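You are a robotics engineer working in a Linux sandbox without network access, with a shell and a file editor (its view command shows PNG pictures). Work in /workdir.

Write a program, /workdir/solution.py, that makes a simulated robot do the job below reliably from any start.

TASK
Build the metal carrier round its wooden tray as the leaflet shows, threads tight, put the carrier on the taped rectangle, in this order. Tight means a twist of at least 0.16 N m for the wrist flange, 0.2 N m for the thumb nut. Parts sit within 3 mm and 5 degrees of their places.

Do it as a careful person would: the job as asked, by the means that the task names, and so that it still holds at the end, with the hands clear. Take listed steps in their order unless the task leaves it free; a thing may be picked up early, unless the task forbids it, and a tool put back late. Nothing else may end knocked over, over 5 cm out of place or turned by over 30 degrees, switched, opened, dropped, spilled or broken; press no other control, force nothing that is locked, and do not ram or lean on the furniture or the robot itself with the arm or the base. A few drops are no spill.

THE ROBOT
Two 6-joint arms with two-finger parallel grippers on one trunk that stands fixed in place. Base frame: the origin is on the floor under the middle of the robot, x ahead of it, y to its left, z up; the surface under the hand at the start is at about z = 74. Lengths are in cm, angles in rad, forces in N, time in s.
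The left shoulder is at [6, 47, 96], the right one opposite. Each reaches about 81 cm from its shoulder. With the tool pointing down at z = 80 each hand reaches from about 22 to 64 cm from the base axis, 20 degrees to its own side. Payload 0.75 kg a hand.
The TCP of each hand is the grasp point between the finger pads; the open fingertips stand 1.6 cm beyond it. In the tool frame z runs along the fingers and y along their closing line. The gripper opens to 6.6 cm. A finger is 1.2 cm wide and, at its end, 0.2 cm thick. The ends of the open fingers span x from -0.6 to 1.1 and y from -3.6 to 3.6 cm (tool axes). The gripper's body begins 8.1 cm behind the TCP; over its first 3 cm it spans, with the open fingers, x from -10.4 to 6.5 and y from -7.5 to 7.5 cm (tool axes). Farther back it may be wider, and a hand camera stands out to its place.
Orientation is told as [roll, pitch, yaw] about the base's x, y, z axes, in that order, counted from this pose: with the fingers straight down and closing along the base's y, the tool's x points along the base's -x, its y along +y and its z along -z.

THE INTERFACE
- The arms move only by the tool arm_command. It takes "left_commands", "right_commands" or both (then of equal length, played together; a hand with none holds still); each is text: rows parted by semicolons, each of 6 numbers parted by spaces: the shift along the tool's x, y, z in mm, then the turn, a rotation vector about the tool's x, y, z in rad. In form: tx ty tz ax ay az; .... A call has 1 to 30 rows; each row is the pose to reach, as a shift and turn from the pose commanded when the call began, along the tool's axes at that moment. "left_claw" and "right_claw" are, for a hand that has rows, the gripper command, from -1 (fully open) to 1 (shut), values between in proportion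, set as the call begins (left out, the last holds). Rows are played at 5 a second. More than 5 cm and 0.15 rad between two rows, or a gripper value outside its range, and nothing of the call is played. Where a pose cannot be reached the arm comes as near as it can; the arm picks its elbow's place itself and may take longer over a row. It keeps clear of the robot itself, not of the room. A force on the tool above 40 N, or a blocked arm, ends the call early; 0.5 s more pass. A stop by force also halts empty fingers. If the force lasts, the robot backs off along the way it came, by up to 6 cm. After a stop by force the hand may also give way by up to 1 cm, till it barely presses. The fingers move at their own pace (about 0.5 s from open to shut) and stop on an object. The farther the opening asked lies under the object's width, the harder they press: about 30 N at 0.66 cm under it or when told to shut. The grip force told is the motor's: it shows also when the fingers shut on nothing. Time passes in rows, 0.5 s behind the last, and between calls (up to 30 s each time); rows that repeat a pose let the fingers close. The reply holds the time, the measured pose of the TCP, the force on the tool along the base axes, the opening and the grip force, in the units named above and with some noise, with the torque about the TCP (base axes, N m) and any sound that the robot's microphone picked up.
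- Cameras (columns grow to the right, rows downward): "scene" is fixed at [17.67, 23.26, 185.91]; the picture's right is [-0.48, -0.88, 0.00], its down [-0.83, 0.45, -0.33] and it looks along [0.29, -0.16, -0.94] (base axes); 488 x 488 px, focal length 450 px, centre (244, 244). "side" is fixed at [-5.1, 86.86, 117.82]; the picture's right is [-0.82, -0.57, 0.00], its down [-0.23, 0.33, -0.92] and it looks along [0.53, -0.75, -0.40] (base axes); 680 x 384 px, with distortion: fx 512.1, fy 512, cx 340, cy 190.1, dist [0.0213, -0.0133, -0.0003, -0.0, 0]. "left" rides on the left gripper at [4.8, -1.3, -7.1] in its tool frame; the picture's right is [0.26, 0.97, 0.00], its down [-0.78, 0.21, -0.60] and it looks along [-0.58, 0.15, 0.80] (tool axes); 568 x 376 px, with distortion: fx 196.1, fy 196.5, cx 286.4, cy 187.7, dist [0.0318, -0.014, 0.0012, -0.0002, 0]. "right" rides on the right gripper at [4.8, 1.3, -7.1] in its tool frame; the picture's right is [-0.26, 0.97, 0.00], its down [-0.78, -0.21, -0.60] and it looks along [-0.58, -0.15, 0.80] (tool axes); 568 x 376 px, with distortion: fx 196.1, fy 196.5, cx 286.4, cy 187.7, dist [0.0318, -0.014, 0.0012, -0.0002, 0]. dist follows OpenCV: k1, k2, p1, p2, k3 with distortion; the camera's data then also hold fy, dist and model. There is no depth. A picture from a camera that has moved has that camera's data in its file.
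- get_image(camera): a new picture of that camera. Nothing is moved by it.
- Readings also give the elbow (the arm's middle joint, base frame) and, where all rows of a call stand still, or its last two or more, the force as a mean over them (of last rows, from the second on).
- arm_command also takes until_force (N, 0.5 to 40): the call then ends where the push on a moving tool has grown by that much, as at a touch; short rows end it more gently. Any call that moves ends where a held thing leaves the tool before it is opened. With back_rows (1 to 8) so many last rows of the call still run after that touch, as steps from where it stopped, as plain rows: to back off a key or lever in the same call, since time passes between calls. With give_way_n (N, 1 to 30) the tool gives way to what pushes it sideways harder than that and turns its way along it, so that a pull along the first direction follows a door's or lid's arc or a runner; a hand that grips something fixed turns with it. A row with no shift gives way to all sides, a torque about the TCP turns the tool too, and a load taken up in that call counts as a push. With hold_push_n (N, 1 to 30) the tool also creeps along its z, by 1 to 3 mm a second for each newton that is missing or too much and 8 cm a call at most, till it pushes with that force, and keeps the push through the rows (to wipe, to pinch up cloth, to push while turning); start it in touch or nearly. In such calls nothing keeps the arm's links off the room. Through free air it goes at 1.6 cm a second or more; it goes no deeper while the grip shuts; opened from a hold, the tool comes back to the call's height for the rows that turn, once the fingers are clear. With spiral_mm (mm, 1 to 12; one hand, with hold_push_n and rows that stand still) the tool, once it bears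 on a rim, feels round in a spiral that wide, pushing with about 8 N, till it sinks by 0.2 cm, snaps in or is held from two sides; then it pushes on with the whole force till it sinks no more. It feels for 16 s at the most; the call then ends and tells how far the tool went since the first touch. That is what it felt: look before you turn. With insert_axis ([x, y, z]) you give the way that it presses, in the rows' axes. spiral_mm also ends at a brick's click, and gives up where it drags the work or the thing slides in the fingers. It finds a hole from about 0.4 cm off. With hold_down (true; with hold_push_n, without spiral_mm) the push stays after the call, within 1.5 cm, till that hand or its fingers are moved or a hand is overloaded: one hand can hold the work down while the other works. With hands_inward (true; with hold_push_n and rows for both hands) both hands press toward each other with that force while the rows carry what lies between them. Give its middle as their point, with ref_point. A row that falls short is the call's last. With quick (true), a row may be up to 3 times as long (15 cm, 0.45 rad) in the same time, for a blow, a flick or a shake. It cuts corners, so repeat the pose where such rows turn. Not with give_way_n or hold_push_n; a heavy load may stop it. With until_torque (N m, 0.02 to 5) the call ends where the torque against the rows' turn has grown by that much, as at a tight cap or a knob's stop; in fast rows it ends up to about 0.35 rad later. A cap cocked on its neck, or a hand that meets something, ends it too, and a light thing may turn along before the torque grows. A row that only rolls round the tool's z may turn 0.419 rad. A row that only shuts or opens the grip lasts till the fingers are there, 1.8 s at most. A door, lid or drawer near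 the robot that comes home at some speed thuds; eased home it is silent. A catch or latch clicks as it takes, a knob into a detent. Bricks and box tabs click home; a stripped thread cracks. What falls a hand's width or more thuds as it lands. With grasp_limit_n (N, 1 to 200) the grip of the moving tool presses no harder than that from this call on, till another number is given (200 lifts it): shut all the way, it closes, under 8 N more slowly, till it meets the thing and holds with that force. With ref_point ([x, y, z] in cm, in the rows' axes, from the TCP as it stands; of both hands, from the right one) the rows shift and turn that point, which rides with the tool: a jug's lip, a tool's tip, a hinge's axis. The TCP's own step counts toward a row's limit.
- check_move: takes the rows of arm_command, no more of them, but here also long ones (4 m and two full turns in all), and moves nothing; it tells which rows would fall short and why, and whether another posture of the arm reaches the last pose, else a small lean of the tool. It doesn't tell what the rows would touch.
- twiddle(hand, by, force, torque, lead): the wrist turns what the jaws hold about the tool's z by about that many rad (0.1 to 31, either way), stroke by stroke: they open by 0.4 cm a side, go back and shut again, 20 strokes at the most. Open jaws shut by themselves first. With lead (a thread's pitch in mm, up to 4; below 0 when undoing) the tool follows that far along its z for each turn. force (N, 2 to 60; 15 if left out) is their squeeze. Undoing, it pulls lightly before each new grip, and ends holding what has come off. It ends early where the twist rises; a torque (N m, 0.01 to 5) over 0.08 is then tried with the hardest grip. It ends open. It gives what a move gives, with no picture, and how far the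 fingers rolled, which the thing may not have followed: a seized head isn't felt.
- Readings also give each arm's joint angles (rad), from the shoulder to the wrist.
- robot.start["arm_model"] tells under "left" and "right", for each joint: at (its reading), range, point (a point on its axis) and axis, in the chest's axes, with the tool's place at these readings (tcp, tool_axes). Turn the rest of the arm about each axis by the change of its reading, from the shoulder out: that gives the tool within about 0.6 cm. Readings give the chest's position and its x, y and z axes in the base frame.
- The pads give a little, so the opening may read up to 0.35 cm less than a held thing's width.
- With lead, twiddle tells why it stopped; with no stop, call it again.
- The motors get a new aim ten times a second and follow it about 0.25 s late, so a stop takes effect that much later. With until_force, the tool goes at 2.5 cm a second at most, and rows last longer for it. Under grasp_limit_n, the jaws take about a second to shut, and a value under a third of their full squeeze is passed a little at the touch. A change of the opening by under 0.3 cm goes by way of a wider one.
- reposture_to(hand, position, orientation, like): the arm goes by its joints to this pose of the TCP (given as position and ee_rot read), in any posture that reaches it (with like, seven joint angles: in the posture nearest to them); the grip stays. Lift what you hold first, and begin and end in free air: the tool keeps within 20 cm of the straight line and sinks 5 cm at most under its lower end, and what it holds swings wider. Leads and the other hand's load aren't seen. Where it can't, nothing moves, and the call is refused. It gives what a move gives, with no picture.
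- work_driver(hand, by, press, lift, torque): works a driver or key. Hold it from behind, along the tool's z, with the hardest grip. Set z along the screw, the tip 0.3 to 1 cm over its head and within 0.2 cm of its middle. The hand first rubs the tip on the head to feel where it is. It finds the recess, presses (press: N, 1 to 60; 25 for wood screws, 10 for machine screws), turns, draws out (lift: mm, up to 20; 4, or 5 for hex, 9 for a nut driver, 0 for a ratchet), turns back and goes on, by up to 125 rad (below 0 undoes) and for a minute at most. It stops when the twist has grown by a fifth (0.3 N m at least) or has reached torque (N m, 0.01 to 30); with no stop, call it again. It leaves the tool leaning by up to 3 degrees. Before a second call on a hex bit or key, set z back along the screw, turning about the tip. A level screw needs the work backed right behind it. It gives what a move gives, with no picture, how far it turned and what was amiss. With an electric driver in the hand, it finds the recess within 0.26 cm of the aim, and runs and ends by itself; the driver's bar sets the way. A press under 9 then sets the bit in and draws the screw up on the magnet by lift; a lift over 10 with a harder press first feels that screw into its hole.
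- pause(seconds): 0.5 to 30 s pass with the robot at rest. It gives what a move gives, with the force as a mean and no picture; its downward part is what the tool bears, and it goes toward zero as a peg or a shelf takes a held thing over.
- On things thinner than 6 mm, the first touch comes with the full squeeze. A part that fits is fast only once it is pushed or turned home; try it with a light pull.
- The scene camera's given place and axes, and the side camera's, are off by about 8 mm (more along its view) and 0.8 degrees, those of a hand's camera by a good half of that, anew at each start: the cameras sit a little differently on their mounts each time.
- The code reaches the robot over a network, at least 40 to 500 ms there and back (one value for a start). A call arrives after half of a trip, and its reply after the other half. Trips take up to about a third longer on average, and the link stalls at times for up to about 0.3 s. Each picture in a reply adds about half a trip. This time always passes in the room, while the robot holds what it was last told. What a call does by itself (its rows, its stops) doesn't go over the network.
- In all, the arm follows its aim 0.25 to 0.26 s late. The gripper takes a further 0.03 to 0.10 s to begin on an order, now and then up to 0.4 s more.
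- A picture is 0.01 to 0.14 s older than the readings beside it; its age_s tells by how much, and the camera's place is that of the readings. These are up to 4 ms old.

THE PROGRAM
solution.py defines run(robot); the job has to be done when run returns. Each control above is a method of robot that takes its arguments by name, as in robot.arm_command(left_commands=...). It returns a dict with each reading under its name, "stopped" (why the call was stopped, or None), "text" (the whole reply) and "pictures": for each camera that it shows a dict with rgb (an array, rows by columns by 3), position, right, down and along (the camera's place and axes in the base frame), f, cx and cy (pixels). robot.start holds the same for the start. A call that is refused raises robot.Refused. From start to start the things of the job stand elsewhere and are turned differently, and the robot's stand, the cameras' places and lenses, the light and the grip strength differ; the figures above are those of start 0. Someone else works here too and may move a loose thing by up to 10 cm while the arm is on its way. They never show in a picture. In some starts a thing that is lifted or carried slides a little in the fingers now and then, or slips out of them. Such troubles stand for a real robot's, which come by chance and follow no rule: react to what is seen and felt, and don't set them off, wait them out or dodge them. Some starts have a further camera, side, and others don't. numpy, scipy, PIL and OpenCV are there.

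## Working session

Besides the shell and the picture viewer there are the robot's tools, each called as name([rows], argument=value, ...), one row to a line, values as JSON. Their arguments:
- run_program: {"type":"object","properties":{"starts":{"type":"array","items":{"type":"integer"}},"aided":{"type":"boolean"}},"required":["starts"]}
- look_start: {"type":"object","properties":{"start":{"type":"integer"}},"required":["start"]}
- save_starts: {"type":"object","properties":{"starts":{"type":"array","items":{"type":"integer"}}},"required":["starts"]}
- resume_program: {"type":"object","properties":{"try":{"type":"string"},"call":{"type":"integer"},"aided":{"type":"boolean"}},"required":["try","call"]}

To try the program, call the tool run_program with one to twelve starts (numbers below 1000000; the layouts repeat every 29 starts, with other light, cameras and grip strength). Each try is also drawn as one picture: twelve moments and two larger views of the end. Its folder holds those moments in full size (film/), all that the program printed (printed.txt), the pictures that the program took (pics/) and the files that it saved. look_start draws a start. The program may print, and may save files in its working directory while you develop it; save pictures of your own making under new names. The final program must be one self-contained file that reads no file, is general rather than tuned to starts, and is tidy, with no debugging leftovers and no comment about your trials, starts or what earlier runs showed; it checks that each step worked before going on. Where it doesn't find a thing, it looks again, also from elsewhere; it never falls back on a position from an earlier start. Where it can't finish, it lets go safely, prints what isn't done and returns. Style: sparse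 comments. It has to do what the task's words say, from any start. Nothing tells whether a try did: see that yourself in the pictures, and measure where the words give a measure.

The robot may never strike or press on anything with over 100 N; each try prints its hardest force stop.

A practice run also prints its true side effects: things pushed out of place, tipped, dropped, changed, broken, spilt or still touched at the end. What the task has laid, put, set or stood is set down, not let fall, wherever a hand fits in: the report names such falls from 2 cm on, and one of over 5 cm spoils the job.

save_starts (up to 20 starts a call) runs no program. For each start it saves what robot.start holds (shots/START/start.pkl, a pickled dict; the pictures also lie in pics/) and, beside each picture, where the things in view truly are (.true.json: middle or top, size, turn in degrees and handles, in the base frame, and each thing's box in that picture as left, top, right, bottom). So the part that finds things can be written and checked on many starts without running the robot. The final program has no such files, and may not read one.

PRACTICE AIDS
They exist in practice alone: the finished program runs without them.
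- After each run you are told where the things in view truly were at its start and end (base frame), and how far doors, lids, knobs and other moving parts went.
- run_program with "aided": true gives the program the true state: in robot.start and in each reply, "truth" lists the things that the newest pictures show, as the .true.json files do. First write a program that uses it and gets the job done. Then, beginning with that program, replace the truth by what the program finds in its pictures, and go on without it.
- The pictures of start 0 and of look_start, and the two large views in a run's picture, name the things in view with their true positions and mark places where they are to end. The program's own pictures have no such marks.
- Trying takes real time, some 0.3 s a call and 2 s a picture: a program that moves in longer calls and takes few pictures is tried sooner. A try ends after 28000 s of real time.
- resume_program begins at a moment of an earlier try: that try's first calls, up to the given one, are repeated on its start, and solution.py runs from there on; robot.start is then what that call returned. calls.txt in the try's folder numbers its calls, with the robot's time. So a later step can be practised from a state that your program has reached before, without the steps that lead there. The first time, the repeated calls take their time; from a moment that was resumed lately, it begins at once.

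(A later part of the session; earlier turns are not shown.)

```bash
cd /workdir && cat src/h_bench.py
```

```text
# ---------------------------------------------------------------- finding things

ENDS, ACROSS, ROUND = (0, PI), (-PI / 2, PI / 2), np.arange(24) * PI / 12
IN_GROOVE = spread(0.12, 0.1, 0.03, 0.001, 0.008, 0.018)
SLIDING, ASTRAY = spread(0.5, 0, 0.5, 0, 0.1, 0), spread(0.2, 0.2, 0.3, 0.03, 0.03, 0.03)
FALLEN = {"cartridge": spread(0.9, 0.2, 0.45, 0.001, 0.06, 0.05), "plate": spread(0.08, 1.2, 0.3, 0.02, 0.03, 0.02)}


class Bench:
    """The things on the table, and what the cameras tell of them."""

    def __init__(self, robot):
        self.robot, self.sightings, self.mistakes = robot, [], []
        self.left, self.right = self.arms = [Arm(robot, name) for name in SHOULDER]
        self.scene = Eye("scene", View(robot.start["pictures"]["scene"]).told)
        self.things, self.stand, self.table = [], stand_shape(), np.zeros((0, 2))
        self.parked, self.carrying = set(), None

        def make(name, shape, period, count=1, weight=0.3, side=0.0):
            made = [Thing(name, shape, period, weight, side) for _ in range(count)]
            self.things += made
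            return made if count > 1 else made[0]

        self.leaflet = make("leaflet", leaflet_shape(), 2 * PI)
        self.tape = make("rectangle", tape_shape(), PI)
        self.carrier = make("carrier", carrier_shape(), 2 * PI)
        self.tray = make("tray", tray_shape(), PI, weight=0.8)
        self.pad = make("pad", pad_shape(), PI)
        self.rack = make("rack", rack_shape(), PI)
        self.head = make("head", head_shape(), PI, weight=4.0)
        self.flange = make("flange", flange_shape(), 0, side=1.17)
        self.nuts = make("nut", nut_shape(), 0, 2, side=PI / 2)
        self.couplers = make("coupler", coupler_shape(), 0, 2, side=PI / 2)
        self.cartridges = make("cartridge", cartridge_shape(), 2 * PI, 5, 0.6)
        self.plates = make("plate", plate_shape(), PI, 2, 1.6)
        for i, cartridge in enumerate(self.cartridges):
            cartridge.ride(self.pad, Pose((0, PITCH * (i - 2), 1.37)), IN_GROOVE)
        for side, plate in zip(SIDES, self.plates):
            plate.ride(self.rack, Pose((2.5 * side, 0, 1)), spread(0.05, 0.25, 0.03, 0.003, 0.02, 0.01))
        self.nooks = [(t.name, t.base, t.rel) for t in self.cartridges + self.plates]

    def placed(self, *but):
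        return [t for t in self.things if t.known and not any(t.on(b) for b in but)]

    def loose(self):
        return [t for t in (self.head, self.flange, *self.nuts, *self.couplers) if t.mark]

    def stray(self, thing):
        return thing in self.cartridges and thing.play is ASTRAY

    @contextlib.contextmanager
    def supposing(self, *built):
        """Takes (thing, seat) pairs as built in; this and all that is done to the things is undone afterwards."""
        saved = [(t, dict(vars(t))) for t in self.things]
        for thing, seat in built:
            thing.ride(seat.base, seat.rel, seat.play)
        try:
            yield
        finally:
            for thing, state in saved:
                vars(thing).update(state)

    def picture(self, eye):
        view = View(self.robot.get_image(camera=eye.name)["pictures"][eye.name])
        view.eye, view.q = eye, eye.angles_of(view)
        return view

    def screens(self, view, cam, pose, radius, *but):
        """What may hide a thing of that size and pose, in the camera's frame."""
        out, back, to = [], cam.inv, pose.p - cam.p
        for arm in self.arms:
            if arm is view.eye or arm not in self.parked:
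                out.append(((finger_shape if arm is view.eye else hand_shape)(round(arm.width, 1)), back @ arm.pose, 0.12))
        for t in self.placed():
            d = t.pose.p - cam.p
            gap = norm(d - np.clip(d @ to / (to @ to), 0, 1) * to)
            if t not in but and len(t.shape.solids) and gap < radius + t.radius:
                out.append((t.shape, back @ t.pose, 0.06))
        return out

    def fit(self, view, thing, pose, cov, whole=False):
        """Fits a thing near a pose with that covariance; whole takes in what rides on it."""
        cam, J = view.eye.camera(view.q)
        riders = [t for t in self.things if t.base is thing]
        shape = thing.shape
        if whole and riders:
            shape = Shape().add(shape, Pose())
            shape.spots = thing.shape.spots
            for t in riders:
                shape.add(t.shape, t.rel)
        J = lever(pose.p - cam.p) @ J
        if thing.base is view.eye:
            J[:, :6] = 0
        doubt = 2 * J @ view.eye.cov @ J.T + spread(0.03, 0.03, 0.05, 0.002, 0.002, 0.002)
        others = self.screens(view, cam, pose, thing.radius, thing, *riders)
        others += [(t.shape, cam.inv @ pose @ t.rel, 0.06) for t in riders if not whole]
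        fit = Fit(view, shape, cam.inv @ pose, turned(cov + doubt, cam.R.T), others)
        fit.pose, fit.doubt = cam @ fit.rel, doubt
        return fit

    def record(self, view, mark, fit):
        self.sightings.append(Sighting(view, mark, fit))
        recent = [s for s in self.sightings[:-90] if s.mark is None or any(t.mark is s.mark for t in self.things)]
        self.sightings = recent + self.sightings[-90:]
        adjust([*self.arms, self.scene], self.sightings)

    def places(self, view, thing, near, step):
        """Points of the table at which the picture may show a thing, and half the pixels that lie between them."""
        cam = view.eye.camera(view.q)[0]
        at = grid(np.arange(16, 100, step), np.arange(-85, 80, step), [TABLE + 0.5])
        at = at[view.inside(view.project(cam.inv(at)), -20 * (not thing.side)) & (cam.inv(at)[:, 2] > 5)]
        if view.eye is not self.scene:
            at = at[norm(at - cam.p, axis=1) < 52 + thing.radius]
        if thing.last is not None:
            at = at[self.inland(at) > -1.5]
        if near is not None:
            at = at[norm((at - near)[:, :2], axis=1) < 7]
        return at, len(at) and max(1, round(0.5 * step * view.f[0] / np.median(norm(at - cam.p, axis=1))))

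    def candidates(self, view, thing, near):
        """Fits at the free places of the table whose colours suit the thing best."""
        back, step = view.eye.camera(view.q)[0].inv, 0.5 if thing.side else 1.3
        at, size = self.places(view, thing, near, step)
        if size:
            at = at[box_gaps(boxes_of((t.shape, t.pose) for t in self.placed(thing)), at[:, None], 0) > 0.4] - 0.5 * EZ
        if not len(at):
            return []
        yaws = np.arange(0, max(thing.period, 0.1) - 0.01, PI / (6 if thing.side else 18))
        maps = view.soften("colours", size)
        scores = np.array([tint(view, thing.shape.spots, back @ Pose(at, Rz(yaw)), maps) for yaw in yaws]).ravel()
        tried = np.c_[np.tile(at[:, :2], (len(yaws), 1)), np.repeat(yaws, len(at))]
        best = np.argsort(-scores)[:3000]
        best = best[scores[best] > 0.55]
        best = best[peaks(tried[best] * (1, 1, 8 * (not thing.side)), scores[best], 3.0, 5 if near is None else 3)]
        cov = spread(0.8 * step, 0.8 * step, 0.01, 0.001, 0.001, (0.2 if thing.side else 0.08) if thing.period else 0.001)
        return [self.fit(view, thing, flat(*tried[i]) @ Pose(R=Rz(yaw)), cov, True) for i in best
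                for yaw in (yaws if thing.side else [0])]

    def resting(self, thing):
        """A function that lays a cartridge, at rows of x, y and yaw, on what is there."""
        corner, cell = vec(10, -95), 0.25
        xy = corner + cell * grid(range(400), range(760))
        relief = np.full(len(xy), TABLE)
        for t in self.placed(thing, *self.arms):
            over = norm(xy - t.pose.p[:2], axis=1) < t.radius * bool(len(t.shape.solids))
            if over.any():
                relief[over] = np.maximum(relief[over], t.shape.top(t.pose, xy[over], TABLE + 3.5))
        off = np.square(cell * grid(range(-4, 5), range(-4, 5))).sum(1).reshape(9, 9)
        levels = np.array([grey_dilation(relief.reshape(400, 760), footprint=off < r * r, structure=np.sqrt(abs(r * r - off)))
                           for r in (1.0, 0.6)])
        along, pitches = vec(-6.3, -4.6, -2.9, -1.2, 0.5, 2.2, 3.6, 5), np.linspace(-0.24, 0.24, 13)

        def lay(rows):
            cells = (rows[:, None, :2] + along[:, None] * Rz(rows[:, 2])[:, None, :2, 0] - corner) / cell + 0.5
            cells = np.clip(cells, 0, (399, 759)).astype(int)
            heights = levels[1 * (along > 1), cells[..., 0], cells[..., 1]]
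            centres = (heights[:, None] + pitches[:, None] * (along + 1.2)).max(2)
            pitch = pitches[centres.argmin(1)]
            return Pose(np.c_[rows[:, :2], centres.min(1) - 1.2 * pitch], Rz(rows[:, 2]) @ Ry(pitch))
        return lay

    def lying(self, view, thing, near):
        """Fits of a cartridge that may lie on the table or on top of other things."""
        def promise(poses):
            return (tint(view, CASE, back @ poses, maps) + lined(view, back @ poses, size + 1)
                    + 0.6 * ramp(coppery(view, back @ poses), 0, 0.1) - 9 * self.doubles(view, thing, poses))

        back, lay = view.eye.camera(view.q)[0].inv, self.resting(thing)
        at, size = self.places(view, thing, near, 0.7)
        if not size:
            return []
        maps = view.soften("colours", size)
        at = at[view.pick(maps, PALE, view.project(back(at[:, None] + vec(0.5, 1.5, 2.5)[:, None] * EZ)), 0).max(1) > 0.3]
        rows = np.c_[np.repeat(at[:, :2], 48, 0), np.tile(np.arange(48) * PI / 24, len(at))]
        poses = lay(rows)
        rows = rows[(tint(view, CASE, back @ poses, maps) > 0.4) & (poses.p[:, 2] < TABLE + 3.3)]
        if not len(rows):
            return []
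        fits = []
        for row in rows[peaks(rows * (1, 1, 8), promise(lay(rows)), 2.0, 12 if near is None else 6)]:
            poses = lay(row + grid(*np.outer((0.5, 0.5, 0.08), np.linspace(-1, 1, 5))))
            pose = poses[np.argmax(promise(poses))]
            fits.append(self.fit(view, thing, pose, turned(spread(0.7, 0.25, 0.3, 0.001, 0.04, 0.04), pose.R)))
        return fits

    def doubles(self, view, thing, poses):
        """Whether the bullet of a cartridge at these poses would show where that of a known one does."""
        eye, out = view.eye.camera(view.q)[0].p, np.zeros(poses.p.shape[:-1], bool)
        rays = poses(4.4 * EX) - eye
        for pose in [t.pose for t in self.placed(thing) if t.name == thing.name]:
            off = eye + rays * (pose.p[2] - eye[2]) / rays[..., 2:] - pose(4.4 * EX)
            out |= (np.abs(off @ Rz(pose.yaw)[:, :2]) < (2.5, 0.9)).all(-1) & (poses.R[..., 0] @ pose.R[:, 0] > 0.9)
        return out

    def nestled(self, view, thing):
        """Fits in the empty places that are made for such a thing, each with its base."""
        out, like = [], [t.pose.p for t in self.placed() if t.name == thing.name]
        for name, base, rel in self.nooks:
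            if name == thing.name and base.known and all(norm(p - base.pose(rel.p)) > 1.5 for p in like):
                if not thing.side or norm((base.pose(rel.p) - thing.last)[:2]) < 2.5:
                    cov = turned(FALLEN.get(name, 4 * ASTRAY), base.pose.R)
                    out += [(self.fit(view, thing, base.pose @ rel @ Pose(R=Rz(yaw)), cov), base)
                            for yaw in ENDS[:1 + (thing.period > PI)]]
        return out

    def shows_cartridge(self, view, fit, ease=0.0):
        return (fit.part > 0.4 and fit.share > 0.66 - ease and coppery(view, fit.rel) > 0.055 - 0.1 * ease
                and tint(view, CASE, fit.rel) > 0.5 - ease)

    def credible(self, view, thing, fit, nested, ease):
        """Shiny metal that lies on its side mirrors the table, so less of its outline shows."""
        part, share, both_ways = 0.35, 0.65, 1.45
        if thing in self.cartridges:
            return self.shows_cartridge(view, fit, ease) and not self.doubles(view, thing, fit.pose)
        if thing.side and view.eye is self.scene:
            part, share, both_ways = 0.5, 0.65, 1.7
        elif thing.side:
            part, share, both_ways = 0.6, 0.88 if nested else 0.58 if thing.period else 0.78, 1.55
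        return fit.part > part and fit.share > share - ease and (nested or fit.share + fit.tint > both_ways - ease)

    def hunt(self, view, thing, ease=0.0, near=None):
        """Looks for a thing all over a picture, or near a point."""
        thing.tip(0.0)
        nested = self.nestled(view, thing) if thing.origin and near is None and view.eye is not self.scene else []
        found = [(fit, base, 0.0) for fit, base in nested if self.credible(view, thing, fit, True, ease)]
        if thing in self.cartridges:
            found += [(fit, self.tray if np.abs(self.tray.pose.inv(fit.pose.p)).max() < 9 else self.pad, 0.0)
                      for fit in self.lying(view, thing, near) if self.credible(view, thing, fit, False, ease)]
        elif thing not in self.plates:
            for tilt in (0.0, thing.side, PI) if thing.side and thing.last is not None else [0.0]:
                thing.tip(tilt)
                found += [(fit, None, tilt) for fit in self.candidates(view, thing, near)
                          if self.credible(view, thing, fit, False, ease)]
        if near is None:
            found = [f for f in found if all(norm(f[0].pose.p - p) > 2.5 for t, p in self.mistakes if t is thing)]
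        if not found:
            return False
        away = [0 if thing.last is None else norm((fit.pose.p - thing.last)[:2]) for fit, *_ in found]
        fit, base, tilt = found[np.argmax([fit.score - 0.004 * far for (fit, *_), far in zip(found, away)])]
        if thing.side:
            fit, base, tilt = max((f for f in found if norm(f[0].pose.p - fit.pose.p) < 2.5),
                                  key=lambda f: f[0].length * (f[0].share - 0.58))
        thing.tip(tilt)
        if base:
            thing.ride(base, base.pose.inv @ fit.pose, ASTRAY)
        else:
            thing.stand(fit.pose)
            self.record(view, thing.mark, fit)
        return True

    def spot(self, view, thing, wide=(1, 5), least=0.15, whole=False):
        """Fits a thing that should be about where it was, and moves it there; None where it does not show."""
        if thing.base is None:
            known = thing.mark.cov
            loose = spread(0.25, 0.25, 0.004, 0.0004, 0.0004, (0.06 if thing.side else 0.02) if thing.period else 0.0002)
        else:
            known, loose = np.zeros((6, 6)), turned(thing.play, thing.base.pose.R)
        held, fit = thing.base in self.arms, None
        enough = 0.68 if thing is self.tray and thing.mark and thing.last is None else 0.55  # its grooves look alike
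        for k in wide:
            guess, cov, again = thing.pose, known + k * k * loose, k > wide[0]
            if again and held:
                swing = lever(thing.rel.p - thing.base.grip.pad)
                guess, cov = guess.shifted(-0.6 * EZ), 2 * loose + turned(swing @ SLIDING @ swing.T, thing.base.pose.R)
            elif again and not thing.side:
                cov = cov + spread(0, 0, 0.2, 0.008, 0.008, 0)
            new = self.fit(view, thing, guess, cov, whole)
            if new.part < max(least, 0.12 * again):
                break
            if new.share > (fit.share + 0.05 if fit else enough) and new.share + 0.4 * new.tint > 0.85 and new.off < 5:
                fit = new
                if again and held:
                    thing.home = thing.base.pose.inv @ fit.pose
                if not held and (fit.share > 0.7 or not whole):
                    break
        if fit is None:
            return None
        if thing.base is None:
            d = fit.pose.minus(thing.pose) * (1, 1, 0, 0, 0, thing.period > 0)
            if d @ np.linalg.solve(known + fit.doubt + spread(0.07, 0.07, 1, 1, 1, 0.006), d) > 25:
                thing.stand(fit.pose)
            self.record(view, thing.mark, fit)
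            reconcile([thing], [view], [(view, thing, fit)])
        else:
            thing.put(fit.pose)
        return fit

    def measure(self, views, thing, near=None):
        """Measures a thing anew, along with what it rides on and with another stack near it."""
        stack = list(dict.fromkeys((near.stack if near else []) + thing.stack))
        fits = [(view, t, self.spot(view, t, (1.5, 4) if t.base else (1, 5), 0.015)) for view in views for t in stack]
        fits = [triple for triple in fits if triple[2]]
        reconcile(stack, views, fits)
        for some in ([thing], (near or thing).stack):
            if all(t not in some for _, t, _ in fits):
                raise Unseen(some[-1])

    def spot_fingers(self, view):
        arm = view.eye
        cam, J = arm.camera(view.q)
        J = both(cam.R.T) @ lever(arm.pose.p - cam.p) @ J[:, 6:]
        cov = J @ arm.cov[6:, 6:] @ J.T + spread(0.03, 0.03, 0.03, 0.001, 0.001, 0.001)
        fit = Fit(view, finger_shape(round(arm.width, 2)), cam.inv @ arm.pose, cov)
        if fit.share > 0.45:
            self.record(view, None, fit)

    def other(self, arm):
        return next(a for a in self.arms if a is not arm)

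    def room(self, arm, *but, width=None):
        """A function of joint angles: the gap between the arm and everything but these things.

        With a width it is for an empty hand opened so far, and the other arm is taken to be out of the way.
        """
        boxes = boxes_of([(self.stand, Pose())] + [(t.shape, t.pose) for t in self.placed(arm, *but)])
        balls = []
        if width is None:
            width = arm.width
            balls = [np.c_[(arm.pose.inv @ t.pose)(t.shape.balls()[:, :3]), t.shape.balls()[:, 3]]
                     for t in self.placed() if t.on(arm)]
            centres, radii = arm_balls(self.other(arm).name, self.other(arm).angles, OPEN)
            big = radii > 1.2
            cubes = np.tile(I3, (big.sum(), 1, 1)), centres[big], radii[big, None] + 2 * np.ones(3)
            boxes = [np.concatenate(pair) for pair in zip(boxes, cubes)]

        def gaps(q):
            out = [np.zeros(0)]
            for i in range(0, len(q), 24):
                centres, radii = arm_balls(arm.name, q[i:i + 24], width, balls)
                out.append(np.minimum(box_gaps(boxes, centres, radii), (centres[..., 2] - radii).min(-1) - TABLE))
            return np.concatenate(out)
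        return gaps

    def margin(self, arm):
        J = arm.camera(arm.q)[1][:3]
        return 1.5 + min(3.5, 2 * np.sqrt(np.trace(J @ arm.cov @ J.T)))

    def draw_in(self, arm, most):
        """Brings a heavy load nearer to the shoulder, which is too weak to raise it from afar."""
        if arm.load > HEAVY and arm.burden(arm.angles)[1] > most:
            far, bearing = grid(np.arange(1, 10), np.linspace(-1.2, 1.2, 9)).T
            poses = arm.pose.shifted(far[:, None] * (Rz(bearing) @ unit((SHOULDER[arm.name] - arm.pose.p) * (1, 1, 0))))
            q, room = joints(arm.name, poses), self.room(arm)
            free = np.minimum.accumulate(room(q).reshape(9, -1)).ravel() > min(1.2, room(arm.angles[None])[0] - 0.1)
            if free.any():
                arm.line(poses[free][np.argmin((np.maximum(arm.burden(q)[:, 1], most) + 0.003 * far)[free])], 0.8)

    def go(self, arm, goal, step=3.2):
        """Takes the tool to a pose by a free way."""
        self.parked.discard(arm)
        for i in range(3):
            self.draw_in(arm, STRENGTH - 0.05 * i)
            legs = route(arm.name, arm.angles, joints(arm.name, goal), self.room(arm), self.margin(arm))
            if legs is None:
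                raise Trouble(f"the {arm.name} arm has no free way")
            if arm.follow(legs, step):
                return
            self.check_hold(arm)
            step = 0.5 * step
        raise Trouble(f"the {arm.name} arm is held up")

    def travel(self, arm, goal):
        if self.other(arm) not in self.parked and not self.holding(self.other(arm)):
            self.park(self.other(arm))
        self.go(arm, goal, 2.4 if self.holding(arm) else 3.2)

    def holding(self, arm):
        return next((t for t in self.things if t.base is arm), None)

    def check_hold(self, arm):
        thing = self.holding(arm)
        if thing and (arm.width < 0.6 * arm.grip.width or arm.squeeze < 3):
            thing.lose()
            arm.bear(0)
            raise Trouble(f"the {thing.name} has slipped out")

    def best(self, arm, poses, cost, gap):
        """Index of the cheapest of the tool poses that the arm can take with that gap to everything, or None."""
        cost = cost + arm.strain(poses)
        order = np.argsort(cost)[:np.isfinite(cost).sum()]
        room = self.room(arm)
        for i in range(0, len(order), 24):
            some = order[i:i + 24]
            free = some[room(joints(arm.name, poses[some])) > gap]
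            if len(free):
                return free[0]
        return None

    def way(self, arm, poses):
        return norm((joints(arm.name, poses) - arm.angles) * (1.5, 1.5, 1, 0.6, 0.6, 0.5), axis=-1)

    def vantages(self, arm, point, near, far, count=1500, slant=0.3):
        """Tool poses from which the hand's camera has a point in plain view."""
        lean = rng.normal(size=(count, 3)) * (slant, slant, 0) * rng.uniform(0, 1.3, (count, 1))
        R = exp(lean) @ Rz(rng.uniform(-PI, PI, count)) @ DOWN
        sight = unit(np.c_[rng.uniform(-0.25, 0.25, count), rng.uniform(-0.55, -0.2, count), np.ones(count)])
        held = arm.mount(sight * rng.uniform(near, far, (count, 1)))
        return Pose(point - (R @ held[..., None])[..., 0], R)

    def park(self, arm, turn=0):
        """Folds the arm to where it hides little of the table from the scene camera."""
        az, radius, z = grid(-SIGN[arm.name] * np.linspace(-0.7, 0.9, 9), (21, 26), (97, 104)).T
        poses = Pose(np.c_[6 + radius * np.cos(az), SHOULDER[arm.name][1] + radius * np.sin(az), z], Rz(az) @ DOWN)
        q = joints(arm.name, poses)
        centres = np.concatenate([arm_balls(arm.name, q, OPEN)[0][:, -15:], chain(arm.name, q)[2][:, 2:4]], 1)
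        eye = self.scene.mount.p
        shade = eye + (centres - eye) * (eye[2] - TABLE) / np.maximum(eye[2] - centres[..., 2:], 1)
        cost = (ramp(shade[..., 0], 14, 26) * ramp(shade[..., 0], 95, 80) * ramp(np.abs(shade[..., 1]), 68, 52)).sum(1)
        cost = cost + 3 * ramp(np.abs(poses.p[:, 1]), 47, 33) + turn * rng.uniform(0, 30, len(q))
        i = self.best(arm, poses, cost + 0.3 * self.way(arm, poses), 3.0)
        if i is not None and self.way(arm, poses[i]) > 0.1:
            self.go(arm, poses[i])
        self.parked.add(arm)

    def outline(self, view):
        """Adds what the picture shows of the table's top."""
        xy = grid(np.arange(16, 100, 0.5), np.arange(-90, 90, 0.5))
        uv = view.project(view.eye.camera(view.q)[0].inv(np.c_[xy, np.full(len(xy), TABLE)]))
        green = (view.pick(view.colours, GROUND, uv, 0) > 0.8).astype(np.uint8).reshape(-1, 360)
        green = cv2.morphologyEx(green, cv2.MORPH_OPEN, np.ones((7, 7), np.uint8))
        pts = np.r_[self.table, xy[green.ravel() > 0]]
        if len(pts) > 50:
            self.table = pts[ConvexHull(pts).vertices]

    def inland(self, xy):
        """How far points lie within the table's edge."""
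        sides = ConvexHull(self.table).equations
        return -(xy[..., :2] @ sides[:, :2].T + sides[:, 2]).max(-1)

    def missing(self):
        return [t for t in self.things if t.base is None and t.mark is None]

    def survey(self):
        """Finds all that is missing in the scene picture, with the arms out of the way."""
        for turn in range(3):
            if self.missing():
                for arm in self.arms:
                    self.park(arm, turn)
                view = self.picture(self.scene)
                for ease in (0.0, 0.1 * turn + 0.1):
                    for thing in self.missing():
                        self.hunt(view, thing, ease=ease)
                self.outline(view)

    def calibrate(self, arm, views=7):
        """Looks at the large things from many sides, to learn the errors of the arm's readings."""
        large = [t for t in (self.carrier, self.tray, self.head, self.rack) if t.mark]
        good = 0
        for i in range(2 * views):
            far = norm([(t.pose.p - SHOULDER[arm.name])[:2] for t in large], axis=1)
            target = large[np.argmin(far + rng.uniform(0, 25, len(large)) * (i > 0) - 20 * (np.arange(len(large)) == 0))]
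            poses = self.vantages(arm, target.pose.p + EZ, 24, 38, 600)
            poses = poses[np.isfinite(arm.strain(poses))]
            news = [np.linalg.slogdet(np.eye(6) + np.diag([400] * 3 + [2e5] * 3) @ J @ arm.cov @ J.T)[1]
                    for J in (arm.camera(q)[1] for q in joints(arm.name, poses))]
            k = self.best(arm, poses, 1.5 * self.way(arm, poses) - 2 * np.array(news), self.margin(arm) + 1)
            if k is None:
                continue
            self.travel(arm, poses[k])
            view = self.picture(arm)
            if good < 3:
                self.spot_fingers(view)
            if self.spot(view, target, least=0.3):
                good += 1
                for thing in (self.tape, self.flange, *large, *self.nuts):
                    if thing is not target and thing.mark and norm(thing.pose.p - arm.pose.p) < 32:
                        self.spot(view, thing, (1,), 0.4)
            if good == views:
                return
        raise Trouble(f"the {arm.name} camera does not make out the parts")

    def approach(self, point, near, far, arms, slant=0.3, rate=lambda sights: 4 * (1 - unit(sights)[:, 2])):
        """Brings the camera of one of the arms to where it sees a point well; rate judges the lines of sight."""
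        for more, arm in itertools.product((0, 10), arms):
            poses = self.vantages(arm, point, near + more, far + more, int(16000 * slant ** 2), slant)
            poses = poses[np.isfinite(arm.strain(poses))]
            eyes = poses(arm.mount.p)
            cost = self.way(arm, poses) + rate(eyes - point)
            screens = [(t.shape, t.pose) for t in self.placed() if t.radius > 5 and 2 < norm((t.pose.p - point)[:2]) < 30]
            for shape, pose in screens + [(hand_shape(OPEN), self.other(arm).pose)] * bool(self.holding(self.other(arm))):
                cost += 6 * shape.hides(pose.inv(point + 3 * EZ), pose.inv(eyes), 0.3)
            k = self.best(arm, poses, cost, self.margin(arm) + 0.5)
            if k is not None:
                self.travel(arm, poses[k])
                return arm
        return None

    def look(self, point, near=16, far=26):
        """A picture of a point from the hand that gets there more easily, or None."""
        arms = sorted(self.arms, key=lambda a: norm(point - SHOULDER[a.name]) + 10 * (a in self.parked))
        arm = self.approach(point, near, far, [a for a in arms if not self.holding(a)])
        return arm and self.picture(arm)

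    def confirm(self, thing, ease=0.0):
        """A close view that shows a thing where it is thought to be, or None. It also shows how a fallen part lies."""
        for _ in range(3 + 2 * self.stray(thing)):
            at, tilt = thing.pose.p, thing.tilt
            view = self.look(at + EZ, 14 + thing.radius, 22 + thing.radius)
            if not view or not (self.hunt(view, thing, ease, at) if thing.side and thing.mark or self.stray(thing) else
                                self.spot(view, thing, least=0.25, whole=True)):
                thing.tip(tilt)
            elif norm(thing.pose.p - at) < (1 if self.stray(thing) else 3):
                return view
        return None

    def dismiss(self, thing):
        """What was taken for the thing is something else."""
        self.mistakes.append((thing, thing.pose.p))
        thing.base = thing.mark = None

    def search(self, thing):
        """Views that may show a thing: round its last places, from the scene camera, then all over the table."""
        for at in 2 * [at for at in (thing.last, thing.origin and thing.origin.p) if at is not None]:
            yield self.look(np.r_[at[:2] + rng.normal(size=2), TABLE], 24, 34)
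        for turn in range(2):
            for arm in self.arms:
                self.park(arm, turn)
            yield self.picture(self.scene)
        for x, y in grid((46, 28, 64), (0, 26, 52, -26, -52)):
            yield self.look(vec(x, y, TABLE), 28, 38)

    def find(self, thing):
        for ease in (0.0, 0.15):
            self.mistakes = [m for m in self.mistakes if not (ease and thing.side)]
            for view in filter(None, self.search(thing)):
                if self.hunt(view, thing, ease):
                    again = self.confirm(thing, ease)
                    if again and thing.base:
                        with contextlib.suppress(Unseen):
                            self.measure([view, again], thing)
                        thing.home = thing.rel
                    if again:
                        return
                    self.dismiss(thing)
        raise Lost(f"the {thing.name} is nowhere to be seen")
```

```bash
cd /workdir && sed -n 280,302p src/k_job.py; cat ed.py; cat build.py; cat dv/log.py; cat dv/e8.py; cat dv/e11.py
```

```text
            if i == seat.watched:
                self.watch(arm, thing)
            arm.snapped = False
            goal = self.aim(arm, thing, seat, offset)
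            arm.dip(goal.p[2] + seat.mouth - 0.6)
            if self.lower(arm, thing, seat, goal):
                if seat in self.nipples:
                    if self.click(arm, seat):
                        return thing.put(seat.nearest(thing, thing.pose))
                else:
                    self.sight(arm, thing, seat)
                    if seat.holds(thing):
                        return
            arm.rise(goal.p[2] + seat.mouth + HOVER + 0.2 - arm.pose.p[2], 0.5)
        raise Trouble(f"the {thing.name} does not go into its place")

    def inspect(self, thing, seat):
        """Makes sure that a thing that has been let go sits right, looking from elsewhere if it does not seem to."""
        views = [self.picture(eye) for eye in self.witness + [self.builder]]
        for more in (True, True, False):
            try:
                self.measure(views, thing)
                if seat.holds(thing):
def sub(f,a,b,n=1):
    f='/workdir/'+f; s=open(f).read(); assert a in s,(f,a); assert n==0 or s.count(a)==1,('many',f,a); open(f,'w').write(s.replace(a,b))
def between(f,a,b,new):
    f='/workdir/'+f; s=open(f).read(); i=s.index(a); j=s.index(b,i+1) if b else len(s); open(f,'w').write(s[:i]+new+s[j:])
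import sys,glob
s=''.join(open(f).read() for f in sorted(glob.glob('/workdir/src/[a-l]_*.py')))
if len(sys.argv)>1: s+=open('/workdir/dv/hooks.py').read()+open('/workdir/dv/log.py').read()+open('/workdir/dv/%s.py'%sys.argv[1]).read()+'\n\ndef run(robot):\n    devrun(main,robot)\n'
compile(s,'solution.py','exec'); open('/workdir/solution.py','w').write(s); print(len(s.split('\n')),'lines')
# ---- event log and snapshots
def loc(thing):
    """truth of the thing nearest to the belief, in the true carrier's frame"""
    key={'tray':'tray','plate':'plate','head':'head'}.get(thing.name,thing.name)
    L=tr(key); C=tr('carrier')
    if not L: return 'T?'
    ref=thing.pose.p if thing.known else thing.last
    t=min(L,key=lambda t:norm(np.array(t.get('centre',t.get('top')))-ref)); c=np.array(t.get('centre',t.get('top')))
    if not C: return 'T%s y%s t%s'%(c,t.get('yaw'),t.get('tilt'))
    C=C[0]; F=flat(*C['centre'][:2],np.radians(C['yaw']))@Pose((0,.7,0))
    return 'T%s y%.0f t%s'%(np.round(F.inv(c),2),(t.get('yaw',0)-C['yaw']+180)%360-180,t.get('tilt'))
def mm(m): return '[%s|%s]'%(' '.join('%.2f'%v for v in m[:3]),' '.join('%.1f'%v for v in np.degrees(m[3:])))
def ff(a): return 'w%.2f F%s'%(a.width,np.round(a.reply[a.name+'_force']))
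@wrapm(Hands,'take')
def _(f,B,arm,thing,grip,*a,**k):
    say('* take',arm.name,thing.name,fmt(thing.pose),'lean%.0f skew%.0f cost%.1f'%(np.degrees(np.arcsin(grip.held.R[2,0])),np.degrees(grip.skew),grip.cost))
    r=f(B,arm,thing,grip,*a,**k); say('  taken',ff(arm),'inhand',mm(thing.rel.minus(grip.held.inv)) if thing.period and thing.name!='cartridge' else np.round(thing.rel(grip.held(grip.pad))-grip.pad,2),loc(thing)); return r
@wrapm(Hands,'set_down')
def _(f,B,arm,target,*a,**k):
    t=B.holding(arm); r=f(B,arm,target,*a,**k); say('* set_down',t.name,fmt(target),'->',fmt(t.pose)); return r
@wrapm(Mover,'drag')
def _(f,B,path,*a,**k):
    s=B.carrier.pose; r=f(B,path,*a,**k); say('* drag',fmt(s),'for',fmt(path[-1]),'->',fmt(B.carrier.pose),[(t['centre'],t['yaw']) for t in tr('carrier')]); return r
@wrapm(Job,'sight')
def _(f,B,arm,thing,seat):
    r=f(B,arm,thing,seat); say('  sight',thing.name,mm(seat.miss(thing)),ff(arm),loc(thing)); return r
@wrapm(Job,'align')
def _(f,B,arm,thing,seat):
    r=f(B,arm,thing,seat); say('  aligned',mm(seat.miss(thing))); return r
@wrapm(Job,'lower')
def _(f,B,arm,thing,seat,goal):
    say('  dipped',mm(seat.miss(thing)),ff(arm),loc(thing)); n=D.n; r=f(B,arm,thing,seat,goal); say('  lower',r,'calls',D.n-n,mm(seat.miss(thing)),ff(arm),loc(thing)); return r
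@wrapm(Job,'feel')
def _(f,B,arm,thing,seat):
    a=seat.miss(thing); f(B,arm,thing,seat); say('  feel',mm(a),'->',mm(seat.miss(thing)),ff(arm))
@wrapm(Job,'watch')
def _(f,B,arm,thing):
    f(B,arm,thing); o=B.other(arm); d=o.pose(o.mount.p)-thing.pose.p; say('  watch',len(B.witness),'dist %.0f'%norm(d),np.round(unit(d)@thing.pose.R,2))
@wrapm(Job,'install')
def _(f,B,things,seat,*a):
    r=f(B,things,seat,*a); say('* installed',seat.thing.name,mm(seat.miss(seat.thing)),loc(seat.thing)); return r
@wrapm(Job,'recover')
def _(f,B,trouble):
    tb=traceback.extract_tb(trouble.__traceback__)
    say('* TROUBLE',trouble,'<'.join(x.name for x in tb[::-1] if x.name not in('_','<lambda>'))[:90]); snap(B); return f(B,trouble)
@wrapm(Arm,'settle')
def _(f,a,goal,*x,**k):
    n=D.n; r=f(a,goal,*x,**k); say('   settle',r,D.n-n,mm(a.pose.minus(goal))); return r
class Pk(pickle.Pickler):
    def persistent_id(s,o):
        if isinstance(o,Proxy): return 'robot'
        if isinstance(o,type) and globals().get(o.__name__) is o and o.__module__==__name__: return o.__name__
def snap(B):
    for a in B.arms: a.reply={k:v for k,v in a.reply.items() if k not in('pictures','arm_model')}
    with open('snap%04d.pkl'%D.n,'wb') as f: Pk(f).dump(B)
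def unsnap(path,robot):
    class Un(pickle.Unpickler):
        def persistent_load(s,p): return robot if p=='robot' else globals()[p]
    B=Un(open(path,'rb')).load(); D.B=B; D.n=int(path[-8:-4])
    for a in B.arms: a.__dict__.setdefault('load',0.0)
    N=Job(robot) if 0 else None
    return B
def reseat(B):
    """new Seat objects for an old snapshot"""
    N=copy.copy(B); init=Mover.__init__; Mover.__init__=lambda s,r:None; Job.__init__(N,None); Mover.__init__=init; N.builder=B.builder
    al=lambda J:[J.tray_seat,*J.grooves,*J.slots,J.head_seat,*J.rods,J.stud,*J.nipples]
    for a,b in zip(al(B),al(N)): b.thing=a.thing
    D.B=N; return N
def which(robot):
    import glob
    for f in glob.glob('/workdir/shots/*/pics/000_scene.json'):
        import json
        if norm(np.array(json.load(open(f))['position'])-robot.start['pictures']['scene']['position'])<.02: return int(f.split('/')[3])
def play_steps(B,first=0,last=99):
    for i,(name,step) in enumerate(B.steps()):
        if first<=i<=last:
            say('* STEP',i,name); i and snap(B); step()
def hd():
    h=tr('head'); return 'H%.1f t%s'%(h[0]['centre'][2]-74,h[0]['tilt']) if h else ''
def st(arm,tag):
    B=D.B; t=min([s.thing for s in B.rods+[B.stud] if s.thing],key=lambda t:norm(t.pose.p-arm.pose.p))
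    say('  ',tag,'tw %.2f'%arm.twist,'spun %.2f'%arm.spun,'w%.2f'%arm.width,loc(t),hd())
@wrapm(Arm,'roll')
def _(f,a,angle,*x,**k):
    r=f(a,angle,*x,**k)
    if angle>-1: st(a,'roll %.2f %s'%(angle,'' if r else 'STOP'))
    return r
@wrapm(Job,'wrench')
def _(f,B,seat):
    r=f(B,seat); say('* wrench',seat.thing.name,'%.2f %s'%r,loc(seat.thing),hd()); return r
@wrapm(Job,'screw')
def _(f,B,seat,*a):
    r=f(B,seat,*a); say('* screwed',seat.thing.name,a,mm(seat.miss(seat.thing)),loc(seat.thing),hd()); return r
@wrapm(Job,'click')
def _(f,B,arm,seat):
    t=B.holding(arm); r=f(B,arm,seat); say('* click',r,ff(arm),loc(t)); return r
@wrapm(Job,'loaded')
def _(f,B):
    n=len(D.pics); r=f(B); say('* loaded',r,len(D.pics)-n,[loc(s.thing) for s in B.grooves if s.thing]); return r
def rec(B,trouble,f=Job.recover):
    D.cpu+=1
    if D.cpu>12 or D.t>2700: say('* TROUBLE',trouble); raise RuntimeError('stop')
    f(B,trouble)
Job.recover=rec
def main(robot):
    B=Job(robot); D.B=B
    try: play_steps(B); B.withdraw(); say('* END',B.undone)
    finally: snap(B)
def rec(B,trouble,f=Job.recover):
    D.cpu+=1
    if D.cpu>14 or D.t>2800: say('* TROUBLE',trouble); raise RuntimeError('stop')
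    f(B,trouble)
Job.recover=rec
def main(robot):
    B=Job(robot); D.B=B; rs=np.random.default_rng(int(abs(robot.start['pictures']['scene']['position'][0])*1000)); rs.integers(2)
    left={'cartridge':[1,0,1,0,1,0,0]*(which(robot) is not None)}
    lodge=Job.lodge
    def lodge2(B,thing,seat):
        arm=B.builder
        if left.get(thing.name) and thing.origin is not None and seat.base in(B.tray,B.carrier) and left[thing.name].pop(0):
            target=B.way_in(arm,thing,seat,seat.pose@variants(thing)); goal=(target@thing.rel.inv).shifted((seat.mouth+2.3)*EZ)
            B.park(B.other(arm)); q=np.vstack(route(arm.name,arm.angles,joints(arm.name,goal),B.room(arm),B.margin(arm)))
            n=max(2,int(len(q)*rs.uniform(-.15,1))); arm.follow([q[:n]],2.4); say('* DROP',thing.name,fmt(thing.pose),n,len(q))
            arm.jaws(arm.grip.gape+.5,4); arm.jaws(0,4); B.picture(B.scene); say('* LIES',[(x['centre'],x.get('yaw'),x.get('tilt')) for x in tr(thing.name)])
            B.check_hold(arm)
        lodge(B,thing,seat)
    Job.lodge=lodge2
    try: play_steps(B); B.withdraw(); say('* END',B.undone)
    finally: snap(B)
```

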